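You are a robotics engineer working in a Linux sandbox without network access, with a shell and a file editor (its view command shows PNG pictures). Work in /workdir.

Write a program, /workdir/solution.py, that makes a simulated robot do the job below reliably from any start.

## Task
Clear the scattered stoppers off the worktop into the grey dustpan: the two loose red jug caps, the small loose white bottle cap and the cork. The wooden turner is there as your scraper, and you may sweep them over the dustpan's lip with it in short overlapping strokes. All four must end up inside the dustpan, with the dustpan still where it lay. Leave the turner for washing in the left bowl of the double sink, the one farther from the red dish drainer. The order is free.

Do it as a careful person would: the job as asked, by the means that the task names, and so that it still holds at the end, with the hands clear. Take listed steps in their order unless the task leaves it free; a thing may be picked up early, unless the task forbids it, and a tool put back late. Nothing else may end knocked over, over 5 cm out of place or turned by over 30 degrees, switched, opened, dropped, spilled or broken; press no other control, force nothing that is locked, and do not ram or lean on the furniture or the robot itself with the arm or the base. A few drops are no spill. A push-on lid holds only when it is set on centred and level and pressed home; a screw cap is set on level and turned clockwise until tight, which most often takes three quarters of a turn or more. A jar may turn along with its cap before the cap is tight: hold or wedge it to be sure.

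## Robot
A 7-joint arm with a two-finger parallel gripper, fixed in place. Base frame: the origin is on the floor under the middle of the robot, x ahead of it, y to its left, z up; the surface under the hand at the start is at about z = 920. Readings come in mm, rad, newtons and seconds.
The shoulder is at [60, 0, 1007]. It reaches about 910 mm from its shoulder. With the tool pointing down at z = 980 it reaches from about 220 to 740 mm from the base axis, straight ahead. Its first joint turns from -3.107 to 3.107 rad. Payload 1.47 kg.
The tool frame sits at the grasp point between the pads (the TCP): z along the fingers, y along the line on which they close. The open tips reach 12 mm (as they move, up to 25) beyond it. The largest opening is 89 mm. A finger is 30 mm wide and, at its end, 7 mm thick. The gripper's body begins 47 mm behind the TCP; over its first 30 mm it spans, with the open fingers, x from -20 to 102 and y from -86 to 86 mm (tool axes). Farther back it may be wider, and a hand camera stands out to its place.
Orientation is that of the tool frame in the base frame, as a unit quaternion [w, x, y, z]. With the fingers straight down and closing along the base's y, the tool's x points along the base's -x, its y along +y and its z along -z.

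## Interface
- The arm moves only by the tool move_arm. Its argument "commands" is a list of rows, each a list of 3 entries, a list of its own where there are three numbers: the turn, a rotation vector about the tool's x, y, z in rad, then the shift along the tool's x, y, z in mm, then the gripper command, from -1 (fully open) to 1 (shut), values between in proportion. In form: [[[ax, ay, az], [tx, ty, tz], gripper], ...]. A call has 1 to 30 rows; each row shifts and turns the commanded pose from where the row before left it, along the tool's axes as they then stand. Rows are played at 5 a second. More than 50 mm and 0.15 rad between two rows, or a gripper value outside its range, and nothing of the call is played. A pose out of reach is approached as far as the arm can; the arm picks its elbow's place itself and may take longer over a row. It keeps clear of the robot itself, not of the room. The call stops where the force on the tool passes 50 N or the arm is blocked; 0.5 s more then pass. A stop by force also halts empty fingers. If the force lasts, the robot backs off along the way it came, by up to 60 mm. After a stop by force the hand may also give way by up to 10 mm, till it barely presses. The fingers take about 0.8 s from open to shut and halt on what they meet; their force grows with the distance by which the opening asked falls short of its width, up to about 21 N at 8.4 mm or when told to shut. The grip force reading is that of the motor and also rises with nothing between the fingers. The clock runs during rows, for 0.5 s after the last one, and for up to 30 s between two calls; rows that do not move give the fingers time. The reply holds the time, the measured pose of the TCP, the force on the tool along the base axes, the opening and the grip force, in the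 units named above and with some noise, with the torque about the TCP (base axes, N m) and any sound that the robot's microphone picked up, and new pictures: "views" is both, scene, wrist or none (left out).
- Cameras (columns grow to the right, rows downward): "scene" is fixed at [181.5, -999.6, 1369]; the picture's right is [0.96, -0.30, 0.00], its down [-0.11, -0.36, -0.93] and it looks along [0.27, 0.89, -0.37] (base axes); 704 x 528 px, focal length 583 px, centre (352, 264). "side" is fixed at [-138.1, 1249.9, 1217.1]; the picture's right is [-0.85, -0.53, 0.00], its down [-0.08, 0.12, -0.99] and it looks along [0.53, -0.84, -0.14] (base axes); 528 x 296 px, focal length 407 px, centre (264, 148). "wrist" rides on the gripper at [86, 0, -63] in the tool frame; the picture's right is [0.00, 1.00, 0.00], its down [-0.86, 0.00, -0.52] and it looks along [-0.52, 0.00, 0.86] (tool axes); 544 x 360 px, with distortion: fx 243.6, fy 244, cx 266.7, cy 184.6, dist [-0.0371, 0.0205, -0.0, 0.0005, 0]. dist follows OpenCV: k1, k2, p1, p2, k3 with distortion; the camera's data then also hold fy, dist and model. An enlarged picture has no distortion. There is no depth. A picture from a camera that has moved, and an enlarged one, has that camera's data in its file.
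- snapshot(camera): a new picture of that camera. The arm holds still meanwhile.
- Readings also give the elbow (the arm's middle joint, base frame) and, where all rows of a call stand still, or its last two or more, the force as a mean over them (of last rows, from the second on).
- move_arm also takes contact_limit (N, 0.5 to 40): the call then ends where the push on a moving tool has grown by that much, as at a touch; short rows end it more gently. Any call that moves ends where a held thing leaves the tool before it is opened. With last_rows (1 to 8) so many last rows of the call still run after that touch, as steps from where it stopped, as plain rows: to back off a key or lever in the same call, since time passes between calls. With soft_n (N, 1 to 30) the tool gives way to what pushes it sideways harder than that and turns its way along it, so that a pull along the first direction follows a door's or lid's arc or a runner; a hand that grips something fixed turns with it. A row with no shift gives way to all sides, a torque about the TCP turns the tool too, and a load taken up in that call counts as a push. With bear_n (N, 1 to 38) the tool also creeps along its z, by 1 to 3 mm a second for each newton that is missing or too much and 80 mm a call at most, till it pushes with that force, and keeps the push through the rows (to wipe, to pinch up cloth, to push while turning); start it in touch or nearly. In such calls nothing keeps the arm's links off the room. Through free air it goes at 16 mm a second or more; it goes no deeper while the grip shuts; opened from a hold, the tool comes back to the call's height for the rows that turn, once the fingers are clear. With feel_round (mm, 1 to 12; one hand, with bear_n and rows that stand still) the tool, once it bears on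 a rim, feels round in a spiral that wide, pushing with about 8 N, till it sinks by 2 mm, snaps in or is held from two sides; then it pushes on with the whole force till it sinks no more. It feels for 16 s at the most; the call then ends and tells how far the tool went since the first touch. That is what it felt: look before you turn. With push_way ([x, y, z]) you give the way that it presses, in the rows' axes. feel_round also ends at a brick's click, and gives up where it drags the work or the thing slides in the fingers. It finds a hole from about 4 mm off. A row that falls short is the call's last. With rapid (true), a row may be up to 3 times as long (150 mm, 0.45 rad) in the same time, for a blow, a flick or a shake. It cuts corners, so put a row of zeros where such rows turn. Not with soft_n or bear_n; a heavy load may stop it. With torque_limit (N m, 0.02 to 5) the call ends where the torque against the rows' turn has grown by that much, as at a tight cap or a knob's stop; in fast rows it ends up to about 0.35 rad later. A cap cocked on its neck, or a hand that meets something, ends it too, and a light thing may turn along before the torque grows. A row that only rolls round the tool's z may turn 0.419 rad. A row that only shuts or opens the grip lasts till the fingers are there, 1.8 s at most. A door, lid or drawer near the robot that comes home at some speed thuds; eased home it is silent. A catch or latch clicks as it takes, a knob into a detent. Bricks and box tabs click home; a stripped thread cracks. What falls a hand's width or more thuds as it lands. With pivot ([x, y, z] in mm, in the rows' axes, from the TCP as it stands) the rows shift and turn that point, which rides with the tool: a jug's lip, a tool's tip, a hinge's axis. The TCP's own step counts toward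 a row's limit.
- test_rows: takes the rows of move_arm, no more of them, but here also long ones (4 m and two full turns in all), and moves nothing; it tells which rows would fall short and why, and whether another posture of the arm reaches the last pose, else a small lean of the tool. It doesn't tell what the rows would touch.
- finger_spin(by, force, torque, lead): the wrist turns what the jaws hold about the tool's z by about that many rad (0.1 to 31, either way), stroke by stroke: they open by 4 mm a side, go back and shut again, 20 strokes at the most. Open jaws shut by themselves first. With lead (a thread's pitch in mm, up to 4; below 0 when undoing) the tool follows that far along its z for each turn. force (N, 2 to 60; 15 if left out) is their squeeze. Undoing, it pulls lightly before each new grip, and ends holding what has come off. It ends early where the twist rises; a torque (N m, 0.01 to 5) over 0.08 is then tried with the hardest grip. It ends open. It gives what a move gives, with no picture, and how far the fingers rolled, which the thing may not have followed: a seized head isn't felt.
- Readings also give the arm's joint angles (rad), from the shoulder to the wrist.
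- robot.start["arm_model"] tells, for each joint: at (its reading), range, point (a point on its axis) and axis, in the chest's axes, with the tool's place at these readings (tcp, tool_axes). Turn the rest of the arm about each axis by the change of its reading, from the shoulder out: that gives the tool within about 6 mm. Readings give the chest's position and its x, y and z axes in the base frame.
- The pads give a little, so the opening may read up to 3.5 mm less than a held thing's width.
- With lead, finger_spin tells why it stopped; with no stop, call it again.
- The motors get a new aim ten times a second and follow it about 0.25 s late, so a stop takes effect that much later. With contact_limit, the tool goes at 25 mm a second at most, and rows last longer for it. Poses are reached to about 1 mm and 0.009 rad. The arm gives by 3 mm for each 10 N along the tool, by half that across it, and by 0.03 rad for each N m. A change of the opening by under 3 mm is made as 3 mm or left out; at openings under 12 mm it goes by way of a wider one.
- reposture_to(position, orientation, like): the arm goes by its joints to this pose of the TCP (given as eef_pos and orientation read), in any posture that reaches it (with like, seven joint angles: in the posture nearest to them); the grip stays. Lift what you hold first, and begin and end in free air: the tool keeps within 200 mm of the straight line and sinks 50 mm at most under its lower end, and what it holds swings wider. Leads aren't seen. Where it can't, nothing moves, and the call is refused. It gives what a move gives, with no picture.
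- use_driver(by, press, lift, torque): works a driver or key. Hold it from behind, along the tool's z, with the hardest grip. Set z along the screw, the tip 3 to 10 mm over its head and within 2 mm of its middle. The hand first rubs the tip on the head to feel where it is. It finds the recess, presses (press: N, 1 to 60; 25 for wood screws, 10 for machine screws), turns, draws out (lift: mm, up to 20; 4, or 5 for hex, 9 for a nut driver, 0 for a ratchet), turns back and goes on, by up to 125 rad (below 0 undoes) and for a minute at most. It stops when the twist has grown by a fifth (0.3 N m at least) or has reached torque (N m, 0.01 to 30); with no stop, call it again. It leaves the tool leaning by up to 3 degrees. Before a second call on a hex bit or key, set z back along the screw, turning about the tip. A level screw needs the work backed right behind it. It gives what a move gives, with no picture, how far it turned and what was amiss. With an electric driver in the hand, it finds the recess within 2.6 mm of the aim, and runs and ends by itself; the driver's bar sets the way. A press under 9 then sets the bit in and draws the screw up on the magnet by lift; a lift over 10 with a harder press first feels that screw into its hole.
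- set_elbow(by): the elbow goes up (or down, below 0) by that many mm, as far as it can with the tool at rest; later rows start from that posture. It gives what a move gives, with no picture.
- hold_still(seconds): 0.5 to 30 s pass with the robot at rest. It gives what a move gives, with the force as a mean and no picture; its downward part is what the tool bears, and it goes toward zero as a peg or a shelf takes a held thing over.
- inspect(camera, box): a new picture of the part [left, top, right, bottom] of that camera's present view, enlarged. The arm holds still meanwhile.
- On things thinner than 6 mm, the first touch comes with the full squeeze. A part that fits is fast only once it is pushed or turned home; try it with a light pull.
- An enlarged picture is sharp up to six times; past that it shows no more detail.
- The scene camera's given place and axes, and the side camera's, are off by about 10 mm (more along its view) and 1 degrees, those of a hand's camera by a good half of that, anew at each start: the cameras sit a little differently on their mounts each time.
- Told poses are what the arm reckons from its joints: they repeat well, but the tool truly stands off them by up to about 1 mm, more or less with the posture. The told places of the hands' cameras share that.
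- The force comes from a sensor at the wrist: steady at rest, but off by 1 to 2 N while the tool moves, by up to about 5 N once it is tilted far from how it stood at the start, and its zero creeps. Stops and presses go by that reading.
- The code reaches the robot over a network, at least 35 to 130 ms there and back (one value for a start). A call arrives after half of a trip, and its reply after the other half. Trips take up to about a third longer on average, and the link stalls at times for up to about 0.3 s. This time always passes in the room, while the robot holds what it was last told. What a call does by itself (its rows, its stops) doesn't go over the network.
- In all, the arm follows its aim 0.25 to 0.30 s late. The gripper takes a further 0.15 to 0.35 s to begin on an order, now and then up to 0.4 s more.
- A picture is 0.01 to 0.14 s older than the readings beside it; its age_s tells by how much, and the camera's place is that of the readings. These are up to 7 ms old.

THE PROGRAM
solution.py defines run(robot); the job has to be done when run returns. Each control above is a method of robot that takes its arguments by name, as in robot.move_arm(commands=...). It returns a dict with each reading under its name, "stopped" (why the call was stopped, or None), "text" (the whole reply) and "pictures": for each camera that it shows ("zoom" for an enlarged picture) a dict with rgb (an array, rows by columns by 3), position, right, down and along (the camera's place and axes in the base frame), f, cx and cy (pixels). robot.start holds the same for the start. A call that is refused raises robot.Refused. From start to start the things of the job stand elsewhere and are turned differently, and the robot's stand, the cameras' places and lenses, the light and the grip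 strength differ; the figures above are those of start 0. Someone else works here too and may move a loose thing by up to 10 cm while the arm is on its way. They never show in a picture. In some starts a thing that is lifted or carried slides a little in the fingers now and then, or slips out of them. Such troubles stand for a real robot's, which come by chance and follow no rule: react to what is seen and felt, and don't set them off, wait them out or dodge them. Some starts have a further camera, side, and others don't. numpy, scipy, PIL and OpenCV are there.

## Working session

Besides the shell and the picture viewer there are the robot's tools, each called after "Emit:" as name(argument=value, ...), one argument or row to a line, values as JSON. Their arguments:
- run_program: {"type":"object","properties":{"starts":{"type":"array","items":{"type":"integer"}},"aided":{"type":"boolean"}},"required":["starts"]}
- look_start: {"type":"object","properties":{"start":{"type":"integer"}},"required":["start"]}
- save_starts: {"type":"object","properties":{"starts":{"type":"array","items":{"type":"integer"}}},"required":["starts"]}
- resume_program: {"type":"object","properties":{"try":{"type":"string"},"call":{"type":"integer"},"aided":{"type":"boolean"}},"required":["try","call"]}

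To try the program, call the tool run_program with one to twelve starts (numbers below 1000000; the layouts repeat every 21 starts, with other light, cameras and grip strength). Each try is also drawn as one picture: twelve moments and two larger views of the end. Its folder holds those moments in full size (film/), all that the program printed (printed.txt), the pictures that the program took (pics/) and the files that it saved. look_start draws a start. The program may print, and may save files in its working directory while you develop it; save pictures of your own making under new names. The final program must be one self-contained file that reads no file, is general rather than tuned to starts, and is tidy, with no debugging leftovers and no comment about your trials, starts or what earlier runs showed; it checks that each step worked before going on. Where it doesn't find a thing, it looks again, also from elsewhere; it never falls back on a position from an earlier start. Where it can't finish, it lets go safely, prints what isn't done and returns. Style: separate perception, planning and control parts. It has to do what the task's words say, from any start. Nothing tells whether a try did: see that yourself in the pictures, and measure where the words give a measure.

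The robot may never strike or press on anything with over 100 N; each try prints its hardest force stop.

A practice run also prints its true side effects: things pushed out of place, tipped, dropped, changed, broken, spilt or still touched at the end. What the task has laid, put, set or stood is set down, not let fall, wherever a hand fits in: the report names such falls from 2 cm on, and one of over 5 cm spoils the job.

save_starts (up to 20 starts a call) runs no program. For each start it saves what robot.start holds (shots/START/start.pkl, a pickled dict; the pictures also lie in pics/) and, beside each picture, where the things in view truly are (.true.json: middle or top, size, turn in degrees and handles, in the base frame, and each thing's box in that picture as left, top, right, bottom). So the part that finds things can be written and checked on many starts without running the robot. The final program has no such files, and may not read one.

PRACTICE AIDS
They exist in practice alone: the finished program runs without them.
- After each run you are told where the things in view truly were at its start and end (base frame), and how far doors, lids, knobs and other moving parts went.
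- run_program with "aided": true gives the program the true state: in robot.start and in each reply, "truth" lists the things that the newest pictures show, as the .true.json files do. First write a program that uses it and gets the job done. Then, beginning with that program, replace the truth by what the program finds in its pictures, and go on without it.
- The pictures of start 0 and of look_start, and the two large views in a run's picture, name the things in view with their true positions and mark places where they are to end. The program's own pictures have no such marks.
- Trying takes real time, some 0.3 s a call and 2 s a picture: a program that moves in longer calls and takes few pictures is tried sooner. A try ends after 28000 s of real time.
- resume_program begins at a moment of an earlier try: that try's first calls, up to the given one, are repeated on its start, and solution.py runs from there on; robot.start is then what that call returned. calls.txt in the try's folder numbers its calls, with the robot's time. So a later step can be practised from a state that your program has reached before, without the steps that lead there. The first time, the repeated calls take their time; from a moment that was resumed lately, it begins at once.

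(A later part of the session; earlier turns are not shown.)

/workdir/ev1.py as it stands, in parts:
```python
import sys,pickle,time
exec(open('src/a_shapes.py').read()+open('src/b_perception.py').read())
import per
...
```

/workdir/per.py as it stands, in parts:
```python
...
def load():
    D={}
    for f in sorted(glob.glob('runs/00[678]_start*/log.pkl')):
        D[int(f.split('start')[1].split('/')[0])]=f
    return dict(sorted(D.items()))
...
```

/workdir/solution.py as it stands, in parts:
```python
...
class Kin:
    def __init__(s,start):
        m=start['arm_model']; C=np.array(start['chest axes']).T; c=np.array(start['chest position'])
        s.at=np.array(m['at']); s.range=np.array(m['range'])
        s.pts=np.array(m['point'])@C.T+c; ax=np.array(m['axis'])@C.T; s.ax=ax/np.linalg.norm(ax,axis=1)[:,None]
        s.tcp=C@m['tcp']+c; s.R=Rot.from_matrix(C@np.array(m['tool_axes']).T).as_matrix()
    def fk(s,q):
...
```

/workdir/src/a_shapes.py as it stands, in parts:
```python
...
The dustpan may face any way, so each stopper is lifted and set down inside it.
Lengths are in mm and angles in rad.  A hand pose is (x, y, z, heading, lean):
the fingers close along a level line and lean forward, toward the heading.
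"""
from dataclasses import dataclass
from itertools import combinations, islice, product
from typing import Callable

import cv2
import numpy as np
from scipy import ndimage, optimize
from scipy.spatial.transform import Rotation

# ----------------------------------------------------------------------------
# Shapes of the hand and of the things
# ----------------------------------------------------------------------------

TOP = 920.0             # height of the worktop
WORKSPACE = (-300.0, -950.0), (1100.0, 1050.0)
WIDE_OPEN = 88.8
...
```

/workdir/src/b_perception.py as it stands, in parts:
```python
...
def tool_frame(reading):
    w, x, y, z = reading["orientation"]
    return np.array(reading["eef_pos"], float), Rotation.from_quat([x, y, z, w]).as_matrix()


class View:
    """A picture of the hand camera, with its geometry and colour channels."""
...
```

View /workdir/v/a.png

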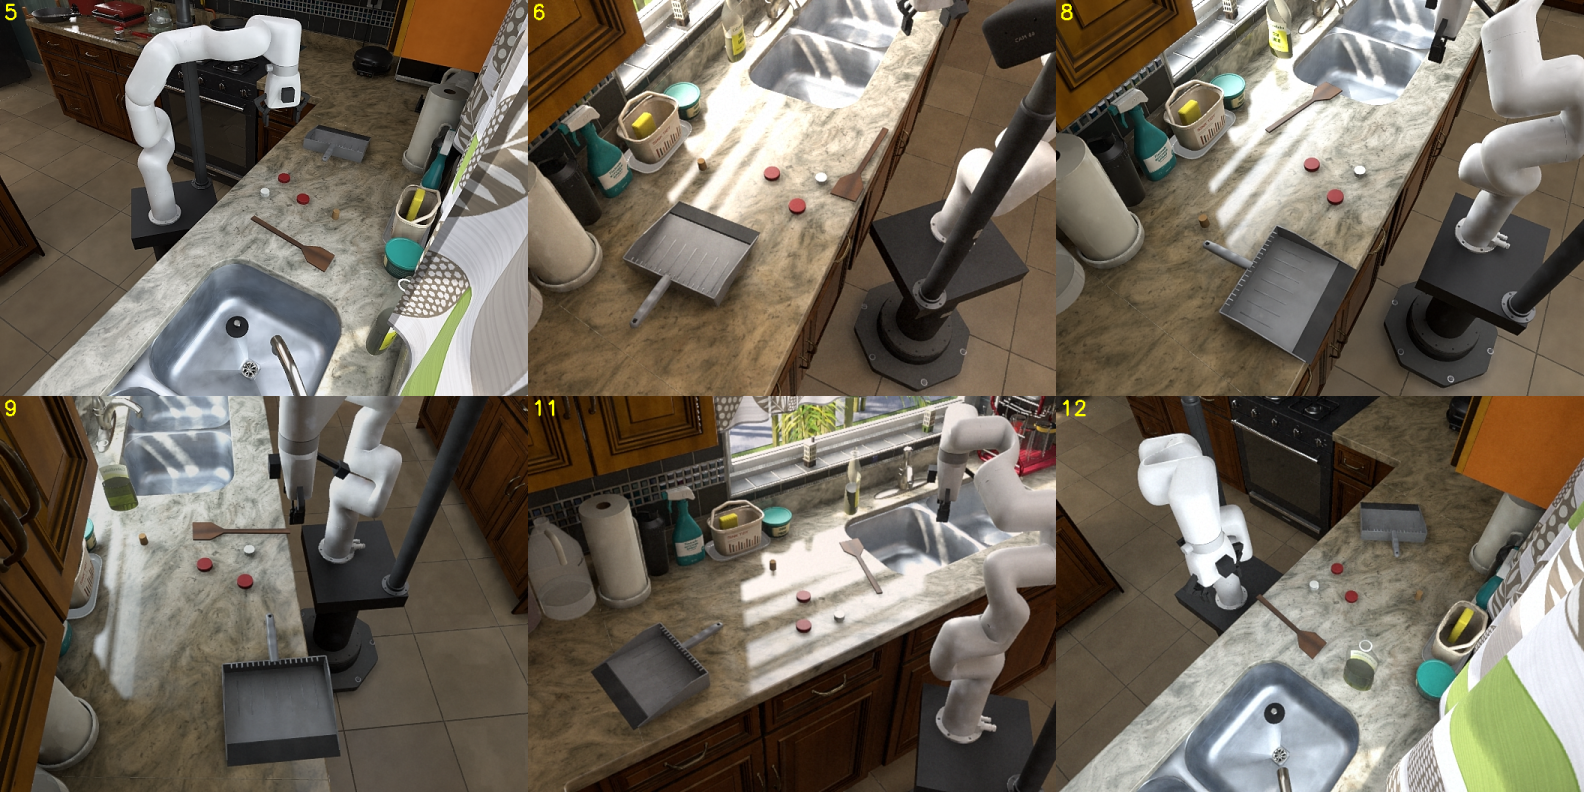

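```bash
cd /workdir && python3 - <<'E'
import re
s=open('src/a_shapes.py').read()
s=s.replace('''Lengths are in mm and angles in rad.  A hand pose is (x, y, z, heading, lean):
the fingers close along a level line and lean forward, toward the heading.
"""
from dataclasses import dataclass
from itertools import combinations, islice, product
from typing import Callable

import cv2
import numpy as np
from scipy import ndimage, optimize
from scipy.spatial.transform import Rotation
''','''Lengths are in mm and angles in rad.
"""
from dataclasses import dataclass, replace
from functools import cached_property
from itertools import combinations, islice, product
from typing import Callable

import cv2
import numpy as np
from scipy import ndimage, optimize
from scipy.spatial import cKDTree
from scipy.spatial.transform import Rotation


class Setback(Exception):
    """A step did not work, and the worktop has to be looked over again."""

''')
open('src/a_shapes.py','w').write(s)
E
cat > src/c_planning.py <<'E'


# ----------------------------------------------------------------------------
# Planning
# ----------------------------------------------------------------------------

AMPLE = 16.0            # leeway that is worth no further search
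LEAST = 3.0             # leeway below which a move is not made
LOOK_HEIGHT = 110.0
CARRY_HEIGHT = 45.0
LAST_STRETCH = 12.0     # the last part of a descent, which is upright and slow
SPARE_OPENING = {"take": 26.0, "release": 14.0}


def wrapped(angle):
    return (angle + np.pi) % (2 * np.pi) - np.pi


def direction(angle):
    return np.array([np.cos(angle), np.sin(angle)])


@dataclass(eq=False)
class Pose:
    """The fingers close along a level line and lean forward, toward the heading."""
    at: np.ndarray
    heading: float
    lean: float

    @cached_property
    def axes(self):
        return Rotation.from_euler("ZYX", [self.heading, -self.lean, np.pi]).as_matrix()

    def raised(self, by):
        return replace(self, at=self.at + (0, 0, by))

    def backed(self, by):
        return replace(self, at=self.at - by * self.axes[:, 2])


def pose_of(reading):
    at, axes = tool_frame(reading)
    return Pose(at, np.arctan2(axes[0, 1], -axes[1, 1]), np.arctan2(axes[2, 0], -axes[2, 2]))


class Arm:
    """The arm's geometry.  Its third joint is kept at zero, so the elbow stays on top."""
    FREE = [0, 1, 3, 4, 5, 6]

    def __init__(self, start):
        model = start["arm_model"]
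        chest, turn = np.array(start["chest position"]), np.array(start["chest axes"])
        self.zero, self.limits = np.array(model["at"]), np.array(model["range"]) + (0.1, -0.1)
        self.limits[1, 0] = -0.45       # keeps the elbow off the mast behind the robot
        self.points, self.tcp = model["point"] @ turn + chest, model["tcp"] @ turn + chest
        self.ways = model["axis"] @ turn
        self.ways /= np.linalg.norm(self.ways, axis=1, keepdims=True)
        self.tool = Rotation.from_matrix((model["tool_axes"] @ turn).T).as_matrix()
        self.shoulder, elbow, wrist = self.points[[1, 3, 5]]
        self.length = np.linalg.norm(elbow - self.shoulder) + np.linalg.norm(wrist - elbow)
        offset = (self.tcp - wrist) @ self.tool
        self.wrist_back, self.wrist_aside = offset[2], np.hypot(*offset[:2])

    def forward(self, joints):
        """The TCP, the tool's axes, and a point and the axis of each joint."""
        turn, shift, points, ways = np.eye(3), np.zeros(3), [], []
        steps = Rotation.from_rotvec(self.ways * (joints - self.zero)[:, None]).as_matrix()
        for step, point, way in zip(steps, self.points, self.ways):
            points.append(turn @ point + shift)
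            ways.append(turn @ way)
            turn, shift = turn @ step, shift + turn @ (point - step @ point)
        return turn @ self.tcp + shift, turn @ self.tool, np.array(points), np.array(ways)

    def solve(self, pose):
        """Joint angles for the pose, or None."""
        bearing = self.bearing(pose.at)
        aside = wrapped(bearing - pose.heading)
        joints = np.array([bearing, 0.2, 0, 1.4, 0, 1.2 - pose.lean * np.cos(aside), aside])
        for _ in range(40):
            at, axes, points, ways = self.forward(joints)
            error = np.r_[(pose.at - at) / 300, Rotation.from_matrix(pose.axes @ axes.T).as_rotvec()]
            if np.abs(error).max() < 1e-3:
                low, high = self.limits.T
                return joints if np.all((low < joints) & (joints < high)) else None
            slope = np.vstack([np.cross(ways, at - points).T / 300, ways.T])[:, self.FREE]
            step = slope.T @ np.linalg.solve(slope @ slope.T + 1e-3 * np.eye(6), error)
            joints[self.FREE] += step * min(1.0, 0.4 / np.abs(step).max())
        return None

    def slack(self, pose):
        """How much farther the arm could stretch at the pose."""
        x, y, z = (pose.at - self.shoulder) @ pose.axes
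        return self.length - np.hypot(np.hypot(x, y) - self.wrist_aside, z - self.wrist_back)

    def bearing(self, point):
        return np.arctan2(point[1] - self.shoulder[1], point[0] - self.shoulder[0])

    def radius(self, point):
        return np.linalg.norm(point[:2] - self.shoulder[:2])

    def around(self, bearing, radius, z):
        return np.array([*self.shoulder[:2] + radius * direction(bearing), z])


def survey_poses(arm, count, bearing):
    """High poses along an arc over the worktop, from the nearer end; each count differs."""
    bearings = np.radians(np.linspace(-72, 90, 10) + (0, 9, 4, -4)[count % 4])
    stands = [(500, 45), (440, 22)] if count % 2 == 0 else [(470, 30), (520, 42)]
    poses = []
    for index, angle in enumerate(bearings):
        radius, lean = stands[(index + count // 2) % 2]
        poses.append(Pose(arm.around(angle, radius, TOP + TALL + 60), angle, np.radians(lean)))
    return poses if bearing < bearings.mean() else poses[::-1]
E
cat > src/d_control.py <<'E'


# ----------------------------------------------------------------------------
# Control
# ----------------------------------------------------------------------------

class Hand:
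    """Moves the robot and keeps its latest readings."""

    def __init__(self, robot):
        self.robot, self.reading, self.arm = robot, robot.start, Arm(robot.start)
        self.mount, self.grip = np.zeros(6), -1.0

    @property
    def pose(self):
        return pose_of(self.reading)

    @property
    def joints(self):
        return np.array(self.reading["joint angles"], float)

    @property
    def opening(self):
        return self.reading["gripper_width"]

    def look(self):
        picture = self.robot.snapshot(camera="wrist")["pictures"]["wrist"]
        return View(picture, self.reading, self.mount)

    def swing(self, joints):
        """Go straight in joint space; it ends early, and tells why, where the arm is stopped."""
        count = int(np.ceil(np.abs(joints - self.joints).max() / 1.2))
        for between in np.linspace(self.joints, joints, count + 1)[1:]:
            at, axes = self.arm.forward(between)[:2]
            x, y, z, w = Rotation.from_matrix(axes).as_quat().tolist()
            self.reading = self.robot.reposture_to(position=at.tolist(), orientation=[w, x, y, z],
                                                   like=between.tolist())
            if self.reading["stopped"]:
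                break
        return self.reading["stopped"]
E
cat > dev_survey.py <<'E'

TALL=300.
def run(robot):
    import pickle
    hand=Hand(robot); log=[]
    for count in (0,):
      for pose in survey_poses(hand.arm,count,hand.arm.bearing(hand.pose.at)):
        q=hand.arm.solve(pose)
        if q is None: print('noik',pose); continue
        try:
            st=hand.swing(q)
        except robot.Refused as e:
            print('refused',np.degrees(pose.heading),e); continue
        if st: print(st)
        log.append((robot.snapshot(camera="wrist")["pictures"]["wrist"],hand.reading))
    pickle.dump(log,open('log.pkl','wb'))
E
cat src/*.py dev_survey.py > solution.py; python3 - <<'E'
import pickle
exec(open('/workdir/solution.py').read())
np.set_printoptions(precision=2,suppress=True)
a=Arm(pickle.load(open('/workdir/shots/3/start.pkl','rb')))
print(a.length,a.wrist_back,a.wrist_aside)
for c in range(2):
  for p in survey_poses(a,c,0)[:2]: print(p.at,a.solve(p),a.slack(p))
for r,l in ((699,0),(790,20),(862,40),(680,0)):
  p=Pose(a.around(0.3,r,940),0.3,np.radians(l)); print(r,l,a.slack(p),a.solve(p))
for r in (300,370,405,480):
  for l in (0,20,35):
    print(r,l,[None if (q:=a.solve(Pose(a.around(0,r,940),h,np.radians(l)).backed(110))) is None else q[[1,4,5]] for h in (0,.5,1,1.5)])
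E
```

```text
648.8820103692491 246.76609569742726 75.9822626967039
[ 214.41 -475.62 1280.  ] [-1.26 -0.39  0.    1.89  0.    0.86 -0.  ] 170.43187576300568
[ 318.53 -356.06 1280.  ] [-0.94 -0.27  0.    1.53  0.    1.49 -0.  ] 100.39750374019638
[ 273.28 -418.86 1280.  ] [-1.1  -0.3   0.    1.64  0.    1.28 -0.  ] 119.54139377739023
[ 427.6  -367.78 1280.  ] [-0.79 -0.3   0.    1.77  0.    0.93 -0.  ] 145.37910028864292
699 0 0.44778073850591227 [ 0.3   1.07  0.    0.48  0.    1.59 -0.  ]
790 20 -0.35084524530259387 [ 0.3   1.17  0.    0.42  0.    1.21 -0.  ]
862 40 -0.4325228897399711 None
680 0 18.681029618433286 [ 0.3   0.84  0.    0.88  0.    1.42 -0.  ]
300 0 [None, None, None, None]
300 20 [None, None, None, None]
300 35 [None, None, None, array([-0.41,  0.51,  1.59])]
370 0 [array([-0.37,  0.  ,  1.34]), array([-0.37,  0.  ,  1.34]), array([-0.37,  0.  ,  1.34]), array([-0.37,  0.  ,  1.34])]
370 20 [None, None, None, array([-0.33,  0.34,  1.4 ])]
370 35 [None, None, None, array([-0.21,  0.55,  1.51])]
405 0 [array([-0.25,  0.  ,  1.33]), array([-0.25,  0.  ,  1.33]), array([-0.25,  0.  ,  1.33]), array([-0.25,  0.  ,  1.33])]
405 20 [None, None, array([-0.42,  0.36,  1.19]), array([-0.22,  0.35,  1.38])]
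405 35 [None, None, array([-0.45,  0.66,  1.21]), array([-0.11,  0.56,  1.49])]
480 0 [array([0.  , 0.  , 1.34]), array([0.  , 0.  , 1.34]), array([0.  , 0.  , 1.34]), array([0.  , 0.  , 1.34])]
480 20 [array([-0.38,  0.  ,  0.86]), array([-0.32,  0.25,  0.95]), array([-0.17,  0.36,  1.15]), array([0.03, 0.35, 1.38])]
480 35 [None, None, array([-0.21,  0.67,  1.13]), array([0.12, 0.58, 1.48])]
```

Emit:
run_program(
  starts=[21,22,23,24,25,26,27,28,29,30,31],
)

```text
start 21: the program ran to its end; ended at 19 s after 21 calls; force stops 0; side effects: none; picture: runs/010_start21/film.png
truly, at the start (base frame, mm): lid middle [440.0, 200.0, 927.0], turned -90.0 degrees; dustpan middle [450.0, 680.0, 952.0], turned -76.0 degrees; lid middle [550.0, 130.0, 927.0], turned -90.0 degrees; lid middle [420.0, 90.0, 928.0], turned -90.0 degrees; bottle cork middle [650.0, 100.0, 935.0], turned -175.0 degrees; wooden turner middle [486.0, -73.0, 923.0], turned 69.0 degrees; left sink bowl top [642.0, -379.0, 705.0], turned -90.0 degrees
truly, at the end (base frame, mm): lid middle [440.0, 200.0, 927.0], turned -90.0 degrees; dustpan middle [450.0, 680.0, 952.0], turned -76.0 degrees; lid middle [550.0, 130.0, 927.0], turned -90.0 degrees; lid middle [420.0, 90.0, 928.0], turned -90.0 degrees; bottle cork middle [650.0, 100.0, 935.0], turned -175.0 degrees; wooden turner middle [486.0, -73.0, 923.0], turned 69.0 degrees; left sink bowl top [642.0, -379.0, 705.0], turned -90.0 degrees

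start 22: the program ran to its end; ended at 18 s after 21 calls; force stops 0; side effects: none; picture: runs/010_start22/film.png
truly, at the start (base frame, mm): lid middle [134.0, 488.0, 927.0], turned -45.0 degrees; dustpan middle [15.0, 728.0, 952.0], turned 30.0 degrees; lid middle [261.0, 516.0, 927.0], turned -45.0 degrees; lid middle [198.0, 396.0, 928.0], turned -45.0 degrees; bottle cork middle [66.0, 466.0, 935.0], turned -44.0 degrees; wooden turner middle [498.0, 448.0, 923.0], turned 114.0 degrees; left sink bowl top [687.0, 222.0, 705.0], turned -45.0 degrees
truly, at the end (base frame, mm): lid middle [134.0, 488.0, 927.0], turned -45.0 degrees; dustpan middle [15.0, 728.0, 952.0], turned 30.0 degrees; lid middle [261.0, 516.0, 927.0], turned -45.0 degrees; lid middle [198.0, 396.0, 928.0], turned -45.0 degrees; bottle cork middle [66.0, 466.0, 935.0], turned -44.0 degrees; wooden turner middle [498.0, 448.0, 923.0], turned 114.0 degrees; left sink bowl top [687.0, 222.0, 705.0], turned -45.0 degrees

start 23: the program ran to its end; ended at 20 s after 22 calls; force stops 0; side effects: none; picture: runs/010_start23/film.png
truly, at the start (base frame, mm): lid middle [440.0, 200.0, 927.0], turned -90.0 degrees; dustpan middle [517.0, 556.0, 952.0], turned 152.0 degrees; lid middle [550.0, 130.0, 927.0], turned -90.0 degrees; lid middle [420.0, 90.0, 928.0], turned -90.0 degrees; bottle cork middle [549.0, 62.0, 935.0], turned -163.0 degrees; wooden turner middle [529.0, -64.0, 923.0], turned -116.0 degrees; left sink bowl top [642.0, -379.0, 705.0], turned -90.0 degrees; dish liquid bottle middle [741.0, 48.0, 1044.0], turned -179.0 degrees
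truly, at the end (base frame, mm): lid middle [440.0, 200.0, 927.0], turned -90.0 degrees; dustpan middle [517.0, 556.0, 952.0], turned 152.0 degrees; lid middle [550.0, 130.0, 927.0], turned -90.0 degrees; lid middle [420.0, 90.0, 928.0], turned -90.0 degrees; bottle cork middle [549.0, 62.0, 935.0], turned -163.0 degrees; wooden turner middle [529.0, -64.0, 923.0], turned -116.0 degrees; left sink bowl top [642.0, -379.0, 705.0], turned -90.0 degrees

start 24: the program ran to its end; ended at 20 s after 21 calls; force stops 0; side effects: none; picture: runs/010_start24/film.png
truly, at the start (base frame, mm): lid middle [523.0, -99.0, 927.0], turned -135.0 degrees; dustpan middle [775.0, 156.0, 952.0], turned -147.0 degrees; lid middle [552.0, -226.0, 927.0], turned -135.0 degrees; lid middle [431.0, -163.0, 928.0], turned -135.0 degrees; bottle cork middle [497.0, -185.0, 935.0], turned 139.0 degrees; wooden turner middle [538.0, -399.0, 923.0], turned -38.0 degrees; left sink bowl top [257.0, -651.0, 705.0], turned -135.0 degrees
truly, at the end (base frame, mm): lid middle [523.0, -99.0, 927.0], turned -135.0 degrees; dustpan middle [775.0, 156.0, 952.0], turned -147.0 degrees; lid middle [552.0, -226.0, 927.0], turned -135.0 degrees; lid middle [431.0, -163.0, 928.0], turned -135.0 degrees; bottle cork middle [497.0, -185.0, 935.0], turned 139.0 degrees; wooden turner middle [538.0, -399.0, 923.0], turned -38.0 degrees; left sink bowl top [257.0, -651.0, 705.0], turned -135.0 degrees

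start 25: the program ran to its end; ended at 20 s after 21 calls; force stops 0; side effects: none; picture: runs/010_start25/film.png
truly, at the start (base frame, mm): lid middle [390.0, 200.0, 927.0], turned -90.0 degrees; dustpan middle [476.0, 460.0, 952.0], turned -25.0 degrees; lid middle [500.0, 130.0, 927.0], turned -90.0 degrees; lid middle [370.0, 90.0, 928.0], turned -90.0 degrees; bottle cork middle [491.0, 246.0, 935.0], turned -178.0 degrees; wooden turner middle [531.0, -76.0, 923.0], turned -70.0 degrees; left sink bowl top [592.0, -379.0, 705.0], turned -90.0 degrees
truly, at the end (base frame, mm): lid middle [390.0, 200.0, 927.0], turned -90.0 degrees; dustpan middle [476.0, 460.0, 952.0], turned -25.0 degrees; lid middle [500.0, 130.0, 927.0], turned -90.0 degrees; lid middle [370.0, 90.0, 928.0], turned -90.0 degrees; bottle cork middle [491.0, 246.0, 935.0], turned -178.0 degrees; wooden turner middle [531.0, -76.0, 923.0], turned -70.0 degrees; left sink bowl top [592.0, -379.0, 705.0], turned -90.0 degrees
truly, parts that move: spray bottle trigger turns from 0 (shut) to 20 (open) degrees: -0 at the start, -0 to -0 on the way, -0 at the end

start 26: the program ran to its end; ended at 18 s after 21 calls; force stops 0; side effects: none; picture: runs/010_start26/film.png
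truly, at the start (base frame, mm): lid middle [170.0, 453.0, 927.0], turned -45.0 degrees; dustpan middle [27.0, 718.0, 952.0], turned 141.0 degrees; lid middle [297.0, 481.0, 927.0], turned -45.0 degrees; lid middle [233.0, 361.0, 928.0], turned -45.0 degrees; bottle cork middle [402.0, 557.0, 935.0], turned 87.0 degrees; wooden turner middle [460.0, 375.0, 923.0], turned -54.0 degrees; left sink bowl top [722.0, 187.0, 705.0], turned -45.0 degrees
truly, at the end (base frame, mm): lid middle [170.0, 453.0, 927.0], turned -45.0 degrees; dustpan middle [27.0, 718.0, 952.0], turned 141.0 degrees; lid middle [297.0, 481.0, 927.0], turned -45.0 degrees; lid middle [233.0, 361.0, 928.0], turned -45.0 degrees; bottle cork middle [402.0, 557.0, 935.0], turned 87.0 degrees; wooden turner middle [460.0, 375.0, 923.0], turned -54.0 degrees; left sink bowl top [722.0, 187.0, 705.0], turned -45.0 degrees

start 27: the program ran to its end; ended at 18 s after 21 calls; force stops 0; side effects: none; picture: runs/010_start27/film.png
truly, at the start (base frame, mm): lid middle [170.0, 453.0, 927.0], turned -45.0 degrees; dustpan middle [89.0, 770.0, 952.0], turned -44.0 degrees; lid middle [297.0, 481.0, 927.0], turned -45.0 degrees; lid middle [233.0, 361.0, 928.0], turned -45.0 degrees; bottle cork middle [389.0, 656.0, 935.0], turned 124.0 degrees; wooden turner middle [254.0, 218.0, 923.0], turned 41.0 degrees; left sink bowl top [722.0, 187.0, 705.0], turned -45.0 degrees
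truly, at the end (base frame, mm): lid middle [170.0, 453.0, 927.0], turned -45.0 degrees; dustpan middle [89.0, 770.0, 952.0], turned -44.0 degrees; lid middle [297.0, 481.0, 927.0], turned -45.0 degrees; lid middle [233.0, 361.0, 928.0], turned -45.0 degrees; bottle cork middle [389.0, 656.0, 935.0], turned 124.0 degrees; wooden turner middle [254.0, 218.0, 923.0], turned 41.0 degrees; left sink bowl top [722.0, 187.0, 705.0], turned -45.0 degrees

start 28: the program ran to its end; ended at 19 s after 21 calls; force stops 0; side effects: none; picture: runs/010_start28/film.png
truly, at the start (base frame, mm): lid middle [170.0, 453.0, 927.0], turned -45.0 degrees; dustpan middle [12.0, 728.0, 952.0], turned -104.0 degrees; lid middle [297.0, 481.0, 927.0], turned -45.0 degrees; lid middle [233.0, 361.0, 928.0], turned -45.0 degrees; bottle cork middle [105.0, 491.0, 935.0], turned 105.0 degrees; wooden turner middle [541.0, 448.0, 923.0], turned 134.0 degrees; left sink bowl top [722.0, 187.0, 705.0], turned -45.0 degrees
truly, at the end (base frame, mm): lid middle [170.0, 453.0, 927.0], turned -45.0 degrees; dustpan middle [12.0, 728.0, 952.0], turned -104.0 degrees; lid middle [297.0, 481.0, 927.0], turned -45.0 degrees; lid middle [233.0, 361.0, 928.0], turned -45.0 degrees; bottle cork middle [105.0, 491.0, 935.0], turned 105.0 degrees; wooden turner middle [541.0, 448.0, 923.0], turned 134.0 degrees; left sink bowl top [722.0, 187.0, 705.0], turned -45.0 degrees

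start 29: the program ran to its end; ended at 20 s after 22 calls; force stops 0; side effects: none; picture: runs/010_start29/film.png
truly, at the start (base frame, mm): lid middle [440.0, 200.0, 927.0], turned -90.0 degrees; dustpan middle [466.0, 490.0, 952.0], turned -178.0 degrees; lid middle [550.0, 130.0, 927.0], turned -90.0 degrees; lid middle [420.0, 90.0, 928.0], turned -90.0 degrees; bottle cork middle [695.0, 430.0, 935.0], turned 84.0 degrees; wooden turner middle [694.0, -69.0, 923.0], turned 164.0 degrees
truly, at the end (base frame, mm): lid middle [440.0, 200.0, 927.0], turned -90.0 degrees; dustpan middle [466.0, 490.0, 952.0], turned -178.0 degrees; lid middle [550.0, 130.0, 927.0], turned -90.0 degrees; lid middle [420.0, 90.0, 928.0], turned -90.0 degrees; bottle cork middle [695.0, 430.0, 935.0], turned 84.0 degrees; wooden turner middle [694.0, -69.0, 923.0], turned 164.0 degrees; left sink bowl top [642.0, -379.0, 705.0], turned -90.0 degrees

start 30: the program ran to its end; ended at 20 s after 21 calls; force stops 0; side effects: none; picture: runs/010_start30/film.png
truly, at the start (base frame, mm): lid middle [390.0, 250.0, 927.0], turned -90.0 degrees; dustpan middle [339.0, 559.0, 952.0], turned 90.0 degrees; lid middle [500.0, 180.0, 927.0], turned -90.0 degrees; lid middle [370.0, 140.0, 928.0], turned -90.0 degrees; bottle cork middle [678.0, 72.0, 935.0], turned -47.0 degrees; wooden turner middle [389.0, 55.0, 923.0], turned -95.0 degrees; left sink bowl top [592.0, -329.0, 705.0], turned -90.0 degrees
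truly, at the end (base frame, mm): lid middle [390.0, 250.0, 927.0], turned -90.0 degrees; dustpan middle [339.0, 559.0, 952.0], turned 90.0 degrees; lid middle [500.0, 180.0, 927.0], turned -90.0 degrees; lid middle [370.0, 140.0, 928.0], turned -90.0 degrees; bottle cork middle [678.0, 72.0, 935.0], turned -47.0 degrees; wooden turner middle [389.0, 55.0, 923.0], turned -95.0 degrees; left sink bowl top [592.0, -329.0, 705.0], turned -90.0 degrees
truly, parts that move: spray bottle trigger turns from 0 (shut) to 20 (open) degrees: -0 at the start, -0 to -0 on the way, -0 at the end

start 31: the program ran to its end; ended at 20 s after 21 calls; force stops 0; side effects: none; picture: runs/010_start31/film.png
truly, at the start (base frame, mm): lid middle [440.0, 200.0, 927.0], turned -90.0 degrees; dustpan middle [424.0, 518.0, 952.0], turned 91.0 degrees; lid middle [550.0, 130.0, 927.0], turned -90.0 degrees; lid middle [420.0, 90.0, 928.0], turned -90.0 degrees; bottle cork middle [702.0, 395.0, 935.0], turned -7.0 degrees; wooden turner middle [608.0, -105.0, 923.0], turned -129.0 degrees
truly, at the end (base frame, mm): lid middle [440.0, 200.0, 927.0], turned -90.0 degrees; dustpan middle [424.0, 518.0, 952.0], turned 91.0 degrees; lid middle [550.0, 130.0, 927.0], turned -90.0 degrees; lid middle [420.0, 90.0, 928.0], turned -90.0 degrees; bottle cork middle [702.0, 395.0, 935.0], turned -7.0 degrees; wooden turner middle [608.0, -105.0, 923.0], turned -129.0 degrees; left sink bowl top [642.0, -379.0, 705.0], turned -90.0 degrees
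```

Emit:
run_program(
  starts=[32,33,34,35,36,37,38,39,40,41],
)

```text
start 32: the program ran to its end; ended at 19 s after 21 calls; force stops 0; side effects: none; picture: runs/011_start32/film.png
truly, at the start (base frame, mm): lid middle [523.0, -99.0, 927.0], turned -135.0 degrees; dustpan middle [834.0, 126.0, 952.0], turned 53.0 degrees; lid middle [552.0, -226.0, 927.0], turned -135.0 degrees; lid middle [431.0, -163.0, 928.0], turned -135.0 degrees; bottle cork middle [680.0, -351.0, 935.0], turned 50.0 degrees; wooden turner middle [396.0, -429.0, 923.0], turned -152.0 degrees; left sink bowl top [257.0, -651.0, 705.0], turned -135.0 degrees
truly, at the end (base frame, mm): lid middle [523.0, -99.0, 927.0], turned -135.0 degrees; dustpan middle [834.0, 126.0, 952.0], turned 53.0 degrees; lid middle [552.0, -226.0, 927.0], turned -135.0 degrees; lid middle [431.0, -163.0, 928.0], turned -135.0 degrees; bottle cork middle [680.0, -351.0, 935.0], turned 50.0 degrees; wooden turner middle [396.0, -429.0, 923.0], turned -152.0 degrees; left sink bowl top [257.0, -651.0, 705.0], turned -135.0 degrees

start 33: the program ran to its end; ended at 21 s after 21 calls; force stops 0; side effects: none; picture: runs/011_start33/film.png
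truly, at the start (base frame, mm): lid middle [390.0, 250.0, 927.0], turned -90.0 degrees; dustpan middle [450.0, 533.0, 952.0], turned 124.0 degrees; lid middle [500.0, 180.0, 927.0], turned -90.0 degrees; lid middle [370.0, 140.0, 928.0], turned -90.0 degrees; bottle cork middle [681.0, 320.0, 935.0], turned -28.0 degrees; wooden turner middle [391.0, -27.0, 923.0], turned -98.0 degrees; left sink bowl top [593.0, -329.0, 705.0], turned -90.0 degrees
truly, at the end (base frame, mm): lid middle [390.0, 250.0, 927.0], turned -90.0 degrees; dustpan middle [450.0, 533.0, 952.0], turned 124.0 degrees; lid middle [500.0, 180.0, 927.0], turned -90.0 degrees; lid middle [370.0, 140.0, 928.0], turned -90.0 degrees; bottle cork middle [681.0, 320.0, 935.0], turned -28.0 degrees; wooden turner middle [391.0, -27.0, 923.0], turned -98.0 degrees; left sink bowl top [593.0, -329.0, 705.0], turned -90.0 degrees

start 34: the program ran to its end; ended at 19 s after 21 calls; force stops 0; side effects: none; picture: runs/011_start34/film.png
truly, at the start (base frame, mm): lid middle [170.0, 453.0, 927.0], turned -45.0 degrees; dustpan middle [-29.0, 705.0, 952.0], turned -46.0 degrees; lid middle [297.0, 481.0, 927.0], turned -45.0 degrees; lid middle [233.0, 361.0, 928.0], turned -45.0 degrees; bottle cork middle [413.0, 546.0, 935.0], turned 37.0 degrees; wooden turner middle [423.0, 275.0, 923.0], turned -50.0 degrees; left sink bowl top [722.0, 187.0, 705.0], turned -45.0 degrees
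truly, at the end (base frame, mm): lid middle [170.0, 453.0, 927.0], turned -45.0 degrees; dustpan middle [-29.0, 705.0, 952.0], turned -46.0 degrees; lid middle [297.0, 481.0, 927.0], turned -45.0 degrees; lid middle [233.0, 361.0, 928.0], turned -45.0 degrees; bottle cork middle [413.0, 546.0, 935.0], turned 37.0 degrees; wooden turner middle [423.0, 275.0, 923.0], turned -50.0 degrees; left sink bowl top [722.0, 187.0, 705.0], turned -45.0 degrees

start 35: the program ran to its end; ended at 20 s after 21 calls; force stops 0; side effects: none; picture: runs/011_start35/film.png
truly, at the start (base frame, mm): lid middle [170.0, 453.0, 927.0], turned -45.0 degrees; dustpan middle [96.0, 688.0, 952.0], turned 39.0 degrees; lid middle [297.0, 481.0, 927.0], turned -45.0 degrees; lid middle [233.0, 361.0, 928.0], turned -45.0 degrees; bottle cork middle [221.0, 568.0, 935.0], turned -87.0 degrees; wooden turner middle [439.0, 316.0, 923.0], turned 127.0 degrees; left sink bowl top [722.0, 187.0, 705.0], turned -45.0 degrees
truly, at the end (base frame, mm): lid middle [170.0, 453.0, 927.0], turned -45.0 degrees; dustpan middle [96.0, 688.0, 952.0], turned 39.0 degrees; lid middle [297.0, 481.0, 927.0], turned -45.0 degrees; lid middle [233.0, 361.0, 928.0], turned -45.0 degrees; bottle cork middle [221.0, 568.0, 935.0], turned -87.0 degrees; wooden turner middle [439.0, 316.0, 923.0], turned 127.0 degrees; left sink bowl top [722.0, 187.0, 705.0], turned -45.0 degrees

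start 36: the program ran to its end; ended at 20 s after 21 calls; force stops 0; side effects: none; picture: runs/011_start36/film.png
truly, at the start (base frame, mm): lid middle [170.0, 453.0, 927.0], turned -45.0 degrees; dustpan middle [-13.0, 765.0, 952.0], turned 36.0 degrees; lid middle [297.0, 481.0, 927.0], turned -45.0 degrees; lid middle [233.0, 361.0, 928.0], turned -45.0 degrees; bottle cork middle [239.0, 603.0, 935.0], turned 40.0 degrees; wooden turner middle [479.0, 433.0, 923.0], turned -128.0 degrees; left sink bowl top [722.0, 187.0, 705.0], turned -45.0 degrees
truly, at the end (base frame, mm): lid middle [170.0, 453.0, 927.0], turned -45.0 degrees; dustpan middle [-13.0, 765.0, 952.0], turned 36.0 degrees; lid middle [297.0, 481.0, 927.0], turned -45.0 degrees; lid middle [233.0, 361.0, 928.0], turned -45.0 degrees; bottle cork middle [239.0, 603.0, 935.0], turned 40.0 degrees; wooden turner middle [479.0, 433.0, 923.0], turned -128.0 degrees; left sink bowl top [722.0, 187.0, 705.0], turned -45.0 degrees

start 37: the program ran to its end; ended at 19 s after 21 calls; force stops 0; side effects: none; picture: runs/011_start37/film.png
truly, at the start (base frame, mm): lid middle [170.0, 453.0, 927.0], turned -45.0 degrees; dustpan middle [13.0, 683.0, 952.0], turned -98.0 degrees; lid middle [297.0, 481.0, 927.0], turned -45.0 degrees; lid middle [233.0, 361.0, 928.0], turned -45.0 degrees; bottle cork middle [266.0, 405.0, 935.0], turned 21.0 degrees; wooden turner middle [516.0, 375.0, 923.0], turned -76.0 degrees; left sink bowl top [722.0, 187.0, 705.0], turned -45.0 degrees
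truly, at the end (base frame, mm): lid middle [170.0, 453.0, 927.0], turned -45.0 degrees; dustpan middle [13.0, 683.0, 952.0], turned -98.0 degrees; lid middle [297.0, 481.0, 927.0], turned -45.0 degrees; lid middle [233.0, 361.0, 928.0], turned -45.0 degrees; bottle cork middle [266.0, 405.0, 935.0], turned 21.0 degrees; wooden turner middle [516.0, 375.0, 923.0], turned -76.0 degrees; left sink bowl top [722.0, 187.0, 705.0], turned -45.0 degrees

start 38: the program ran to its end; ended at 19 s after 21 calls; force stops 0; side effects: none; picture: runs/011_start38/film.png
truly, at the start (base frame, mm): lid middle [594.0, -28.0, 927.0], turned -135.0 degrees; dustpan middle [801.0, 157.0, 952.0], turned 164.0 degrees; lid middle [622.0, -155.0, 927.0], turned -135.0 degrees; lid middle [502.0, -92.0, 928.0], turned -135.0 degrees; bottle cork middle [740.0, -267.0, 935.0], turned -145.0 degrees; wooden turner middle [402.0, -219.0, 923.0], turned -97.0 degrees; left sink bowl top [328.0, -581.0, 705.0], turned -135.0 degrees; dish liquid bottle middle [649.0, -472.0, 1044.0], turned -18.0 degrees
truly, at the end (base frame, mm): lid middle [594.0, -28.0, 927.0], turned -135.0 degrees; dustpan middle [801.0, 157.0, 952.0], turned 164.0 degrees; lid middle [622.0, -155.0, 927.0], turned -135.0 degrees; lid middle [502.0, -92.0, 928.0], turned -135.0 degrees; bottle cork middle [740.0, -267.0, 935.0], turned -145.0 degrees; wooden turner middle [402.0, -219.0, 923.0], turned -97.0 degrees; left sink bowl top [328.0, -581.0, 705.0], turned -135.0 degrees

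start 39: the program ran to its end; ended at 21 s after 22 calls; force stops 0; side effects: none; picture: runs/011_start39/film.png
truly, at the start (base frame, mm): lid middle [390.0, 250.0, 927.0], turned -90.0 degrees; dustpan middle [440.0, 506.0, 952.0], turned -122.0 degrees; lid middle [500.0, 180.0, 927.0], turned -90.0 degrees; lid middle [370.0, 140.0, 928.0], turned -90.0 degrees; bottle cork middle [668.0, 378.0, 935.0], turned 26.0 degrees; wooden turner middle [443.0, -50.0, 923.0], turned -64.0 degrees; left sink bowl top [592.0, -329.0, 705.0], turned -90.0 degrees
truly, at the end (base frame, mm): lid middle [390.0, 250.0, 927.0], turned -90.0 degrees; dustpan middle [440.0, 506.0, 952.0], turned -122.0 degrees; lid middle [500.0, 180.0, 927.0], turned -90.0 degrees; lid middle [370.0, 140.0, 928.0], turned -90.0 degrees; bottle cork middle [668.0, 378.0, 935.0], turned 26.0 degrees; wooden turner middle [443.0, -50.0, 923.0], turned -64.0 degrees; left sink bowl top [592.0, -329.0, 705.0], turned -90.0 degrees
truly, parts that move: spray bottle trigger turns from 0 (shut) to 20 (open) degrees: -0 at the start, -0 to -0 on the way, -0 at the end

start 40: the program ran to its end; ended at 18 s after 21 calls; force stops 0; side effects: none; picture: runs/011_start40/film.png
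truly, at the start (base frame, mm): lid middle [440.0, 250.0, 927.0], turned -90.0 degrees; dustpan middle [465.0, 643.0, 952.0], turned -79.0 degrees; lid middle [550.0, 180.0, 927.0], turned -90.0 degrees; lid middle [420.0, 140.0, 928.0], turned -90.0 degrees; bottle cork middle [662.0, 275.0, 935.0], turned 34.0 degrees; wooden turner middle [491.0, -24.0, 923.0], turned -120.0 degrees; left sink bowl top [642.0, -329.0, 705.0], turned -90.0 degrees
truly, at the end (base frame, mm): lid middle [440.0, 250.0, 927.0], turned -90.0 degrees; dustpan middle [465.0, 643.0, 952.0], turned -79.0 degrees; lid middle [550.0, 180.0, 927.0], turned -90.0 degrees; lid middle [420.0, 140.0, 928.0], turned -90.0 degrees; bottle cork middle [662.0, 275.0, 935.0], turned 34.0 degrees; wooden turner middle [491.0, -24.0, 923.0], turned -120.0 degrees; left sink bowl top [642.0, -329.0, 705.0], turned -90.0 degrees

start 41: the program ran to its end; ended at 19 s after 21 calls; force stops 0; side effects: none; picture: runs/011_start41/film.png
truly, at the start (base frame, mm): lid middle [523.0, -99.0, 927.0], turned -135.0 degrees; dustpan middle [780.0, 76.0, 952.0], turned 119.0 degrees; lid middle [552.0, -226.0, 927.0], turned -135.0 degrees; lid middle [431.0, -163.0, 928.0], turned -135.0 degrees; bottle cork middle [530.0, -168.0, 935.0], turned 60.0 degrees; wooden turner middle [312.0, -325.0, 923.0], turned -131.0 degrees
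truly, at the end (base frame, mm): lid middle [523.0, -99.0, 927.0], turned -135.0 degrees; dustpan middle [780.0, 76.0, 952.0], turned 119.0 degrees; lid middle [552.0, -226.0, 927.0], turned -135.0 degrees; lid middle [431.0, -163.0, 928.0], turned -135.0 degrees; bottle cork middle [530.0, -168.0, 935.0], turned 60.0 degrees; wooden turner middle [312.0, -325.0, 923.0], turned -131.0 degrees; left sink bowl top [257.0, -651.0, 705.0], turned -135.0 degrees
```

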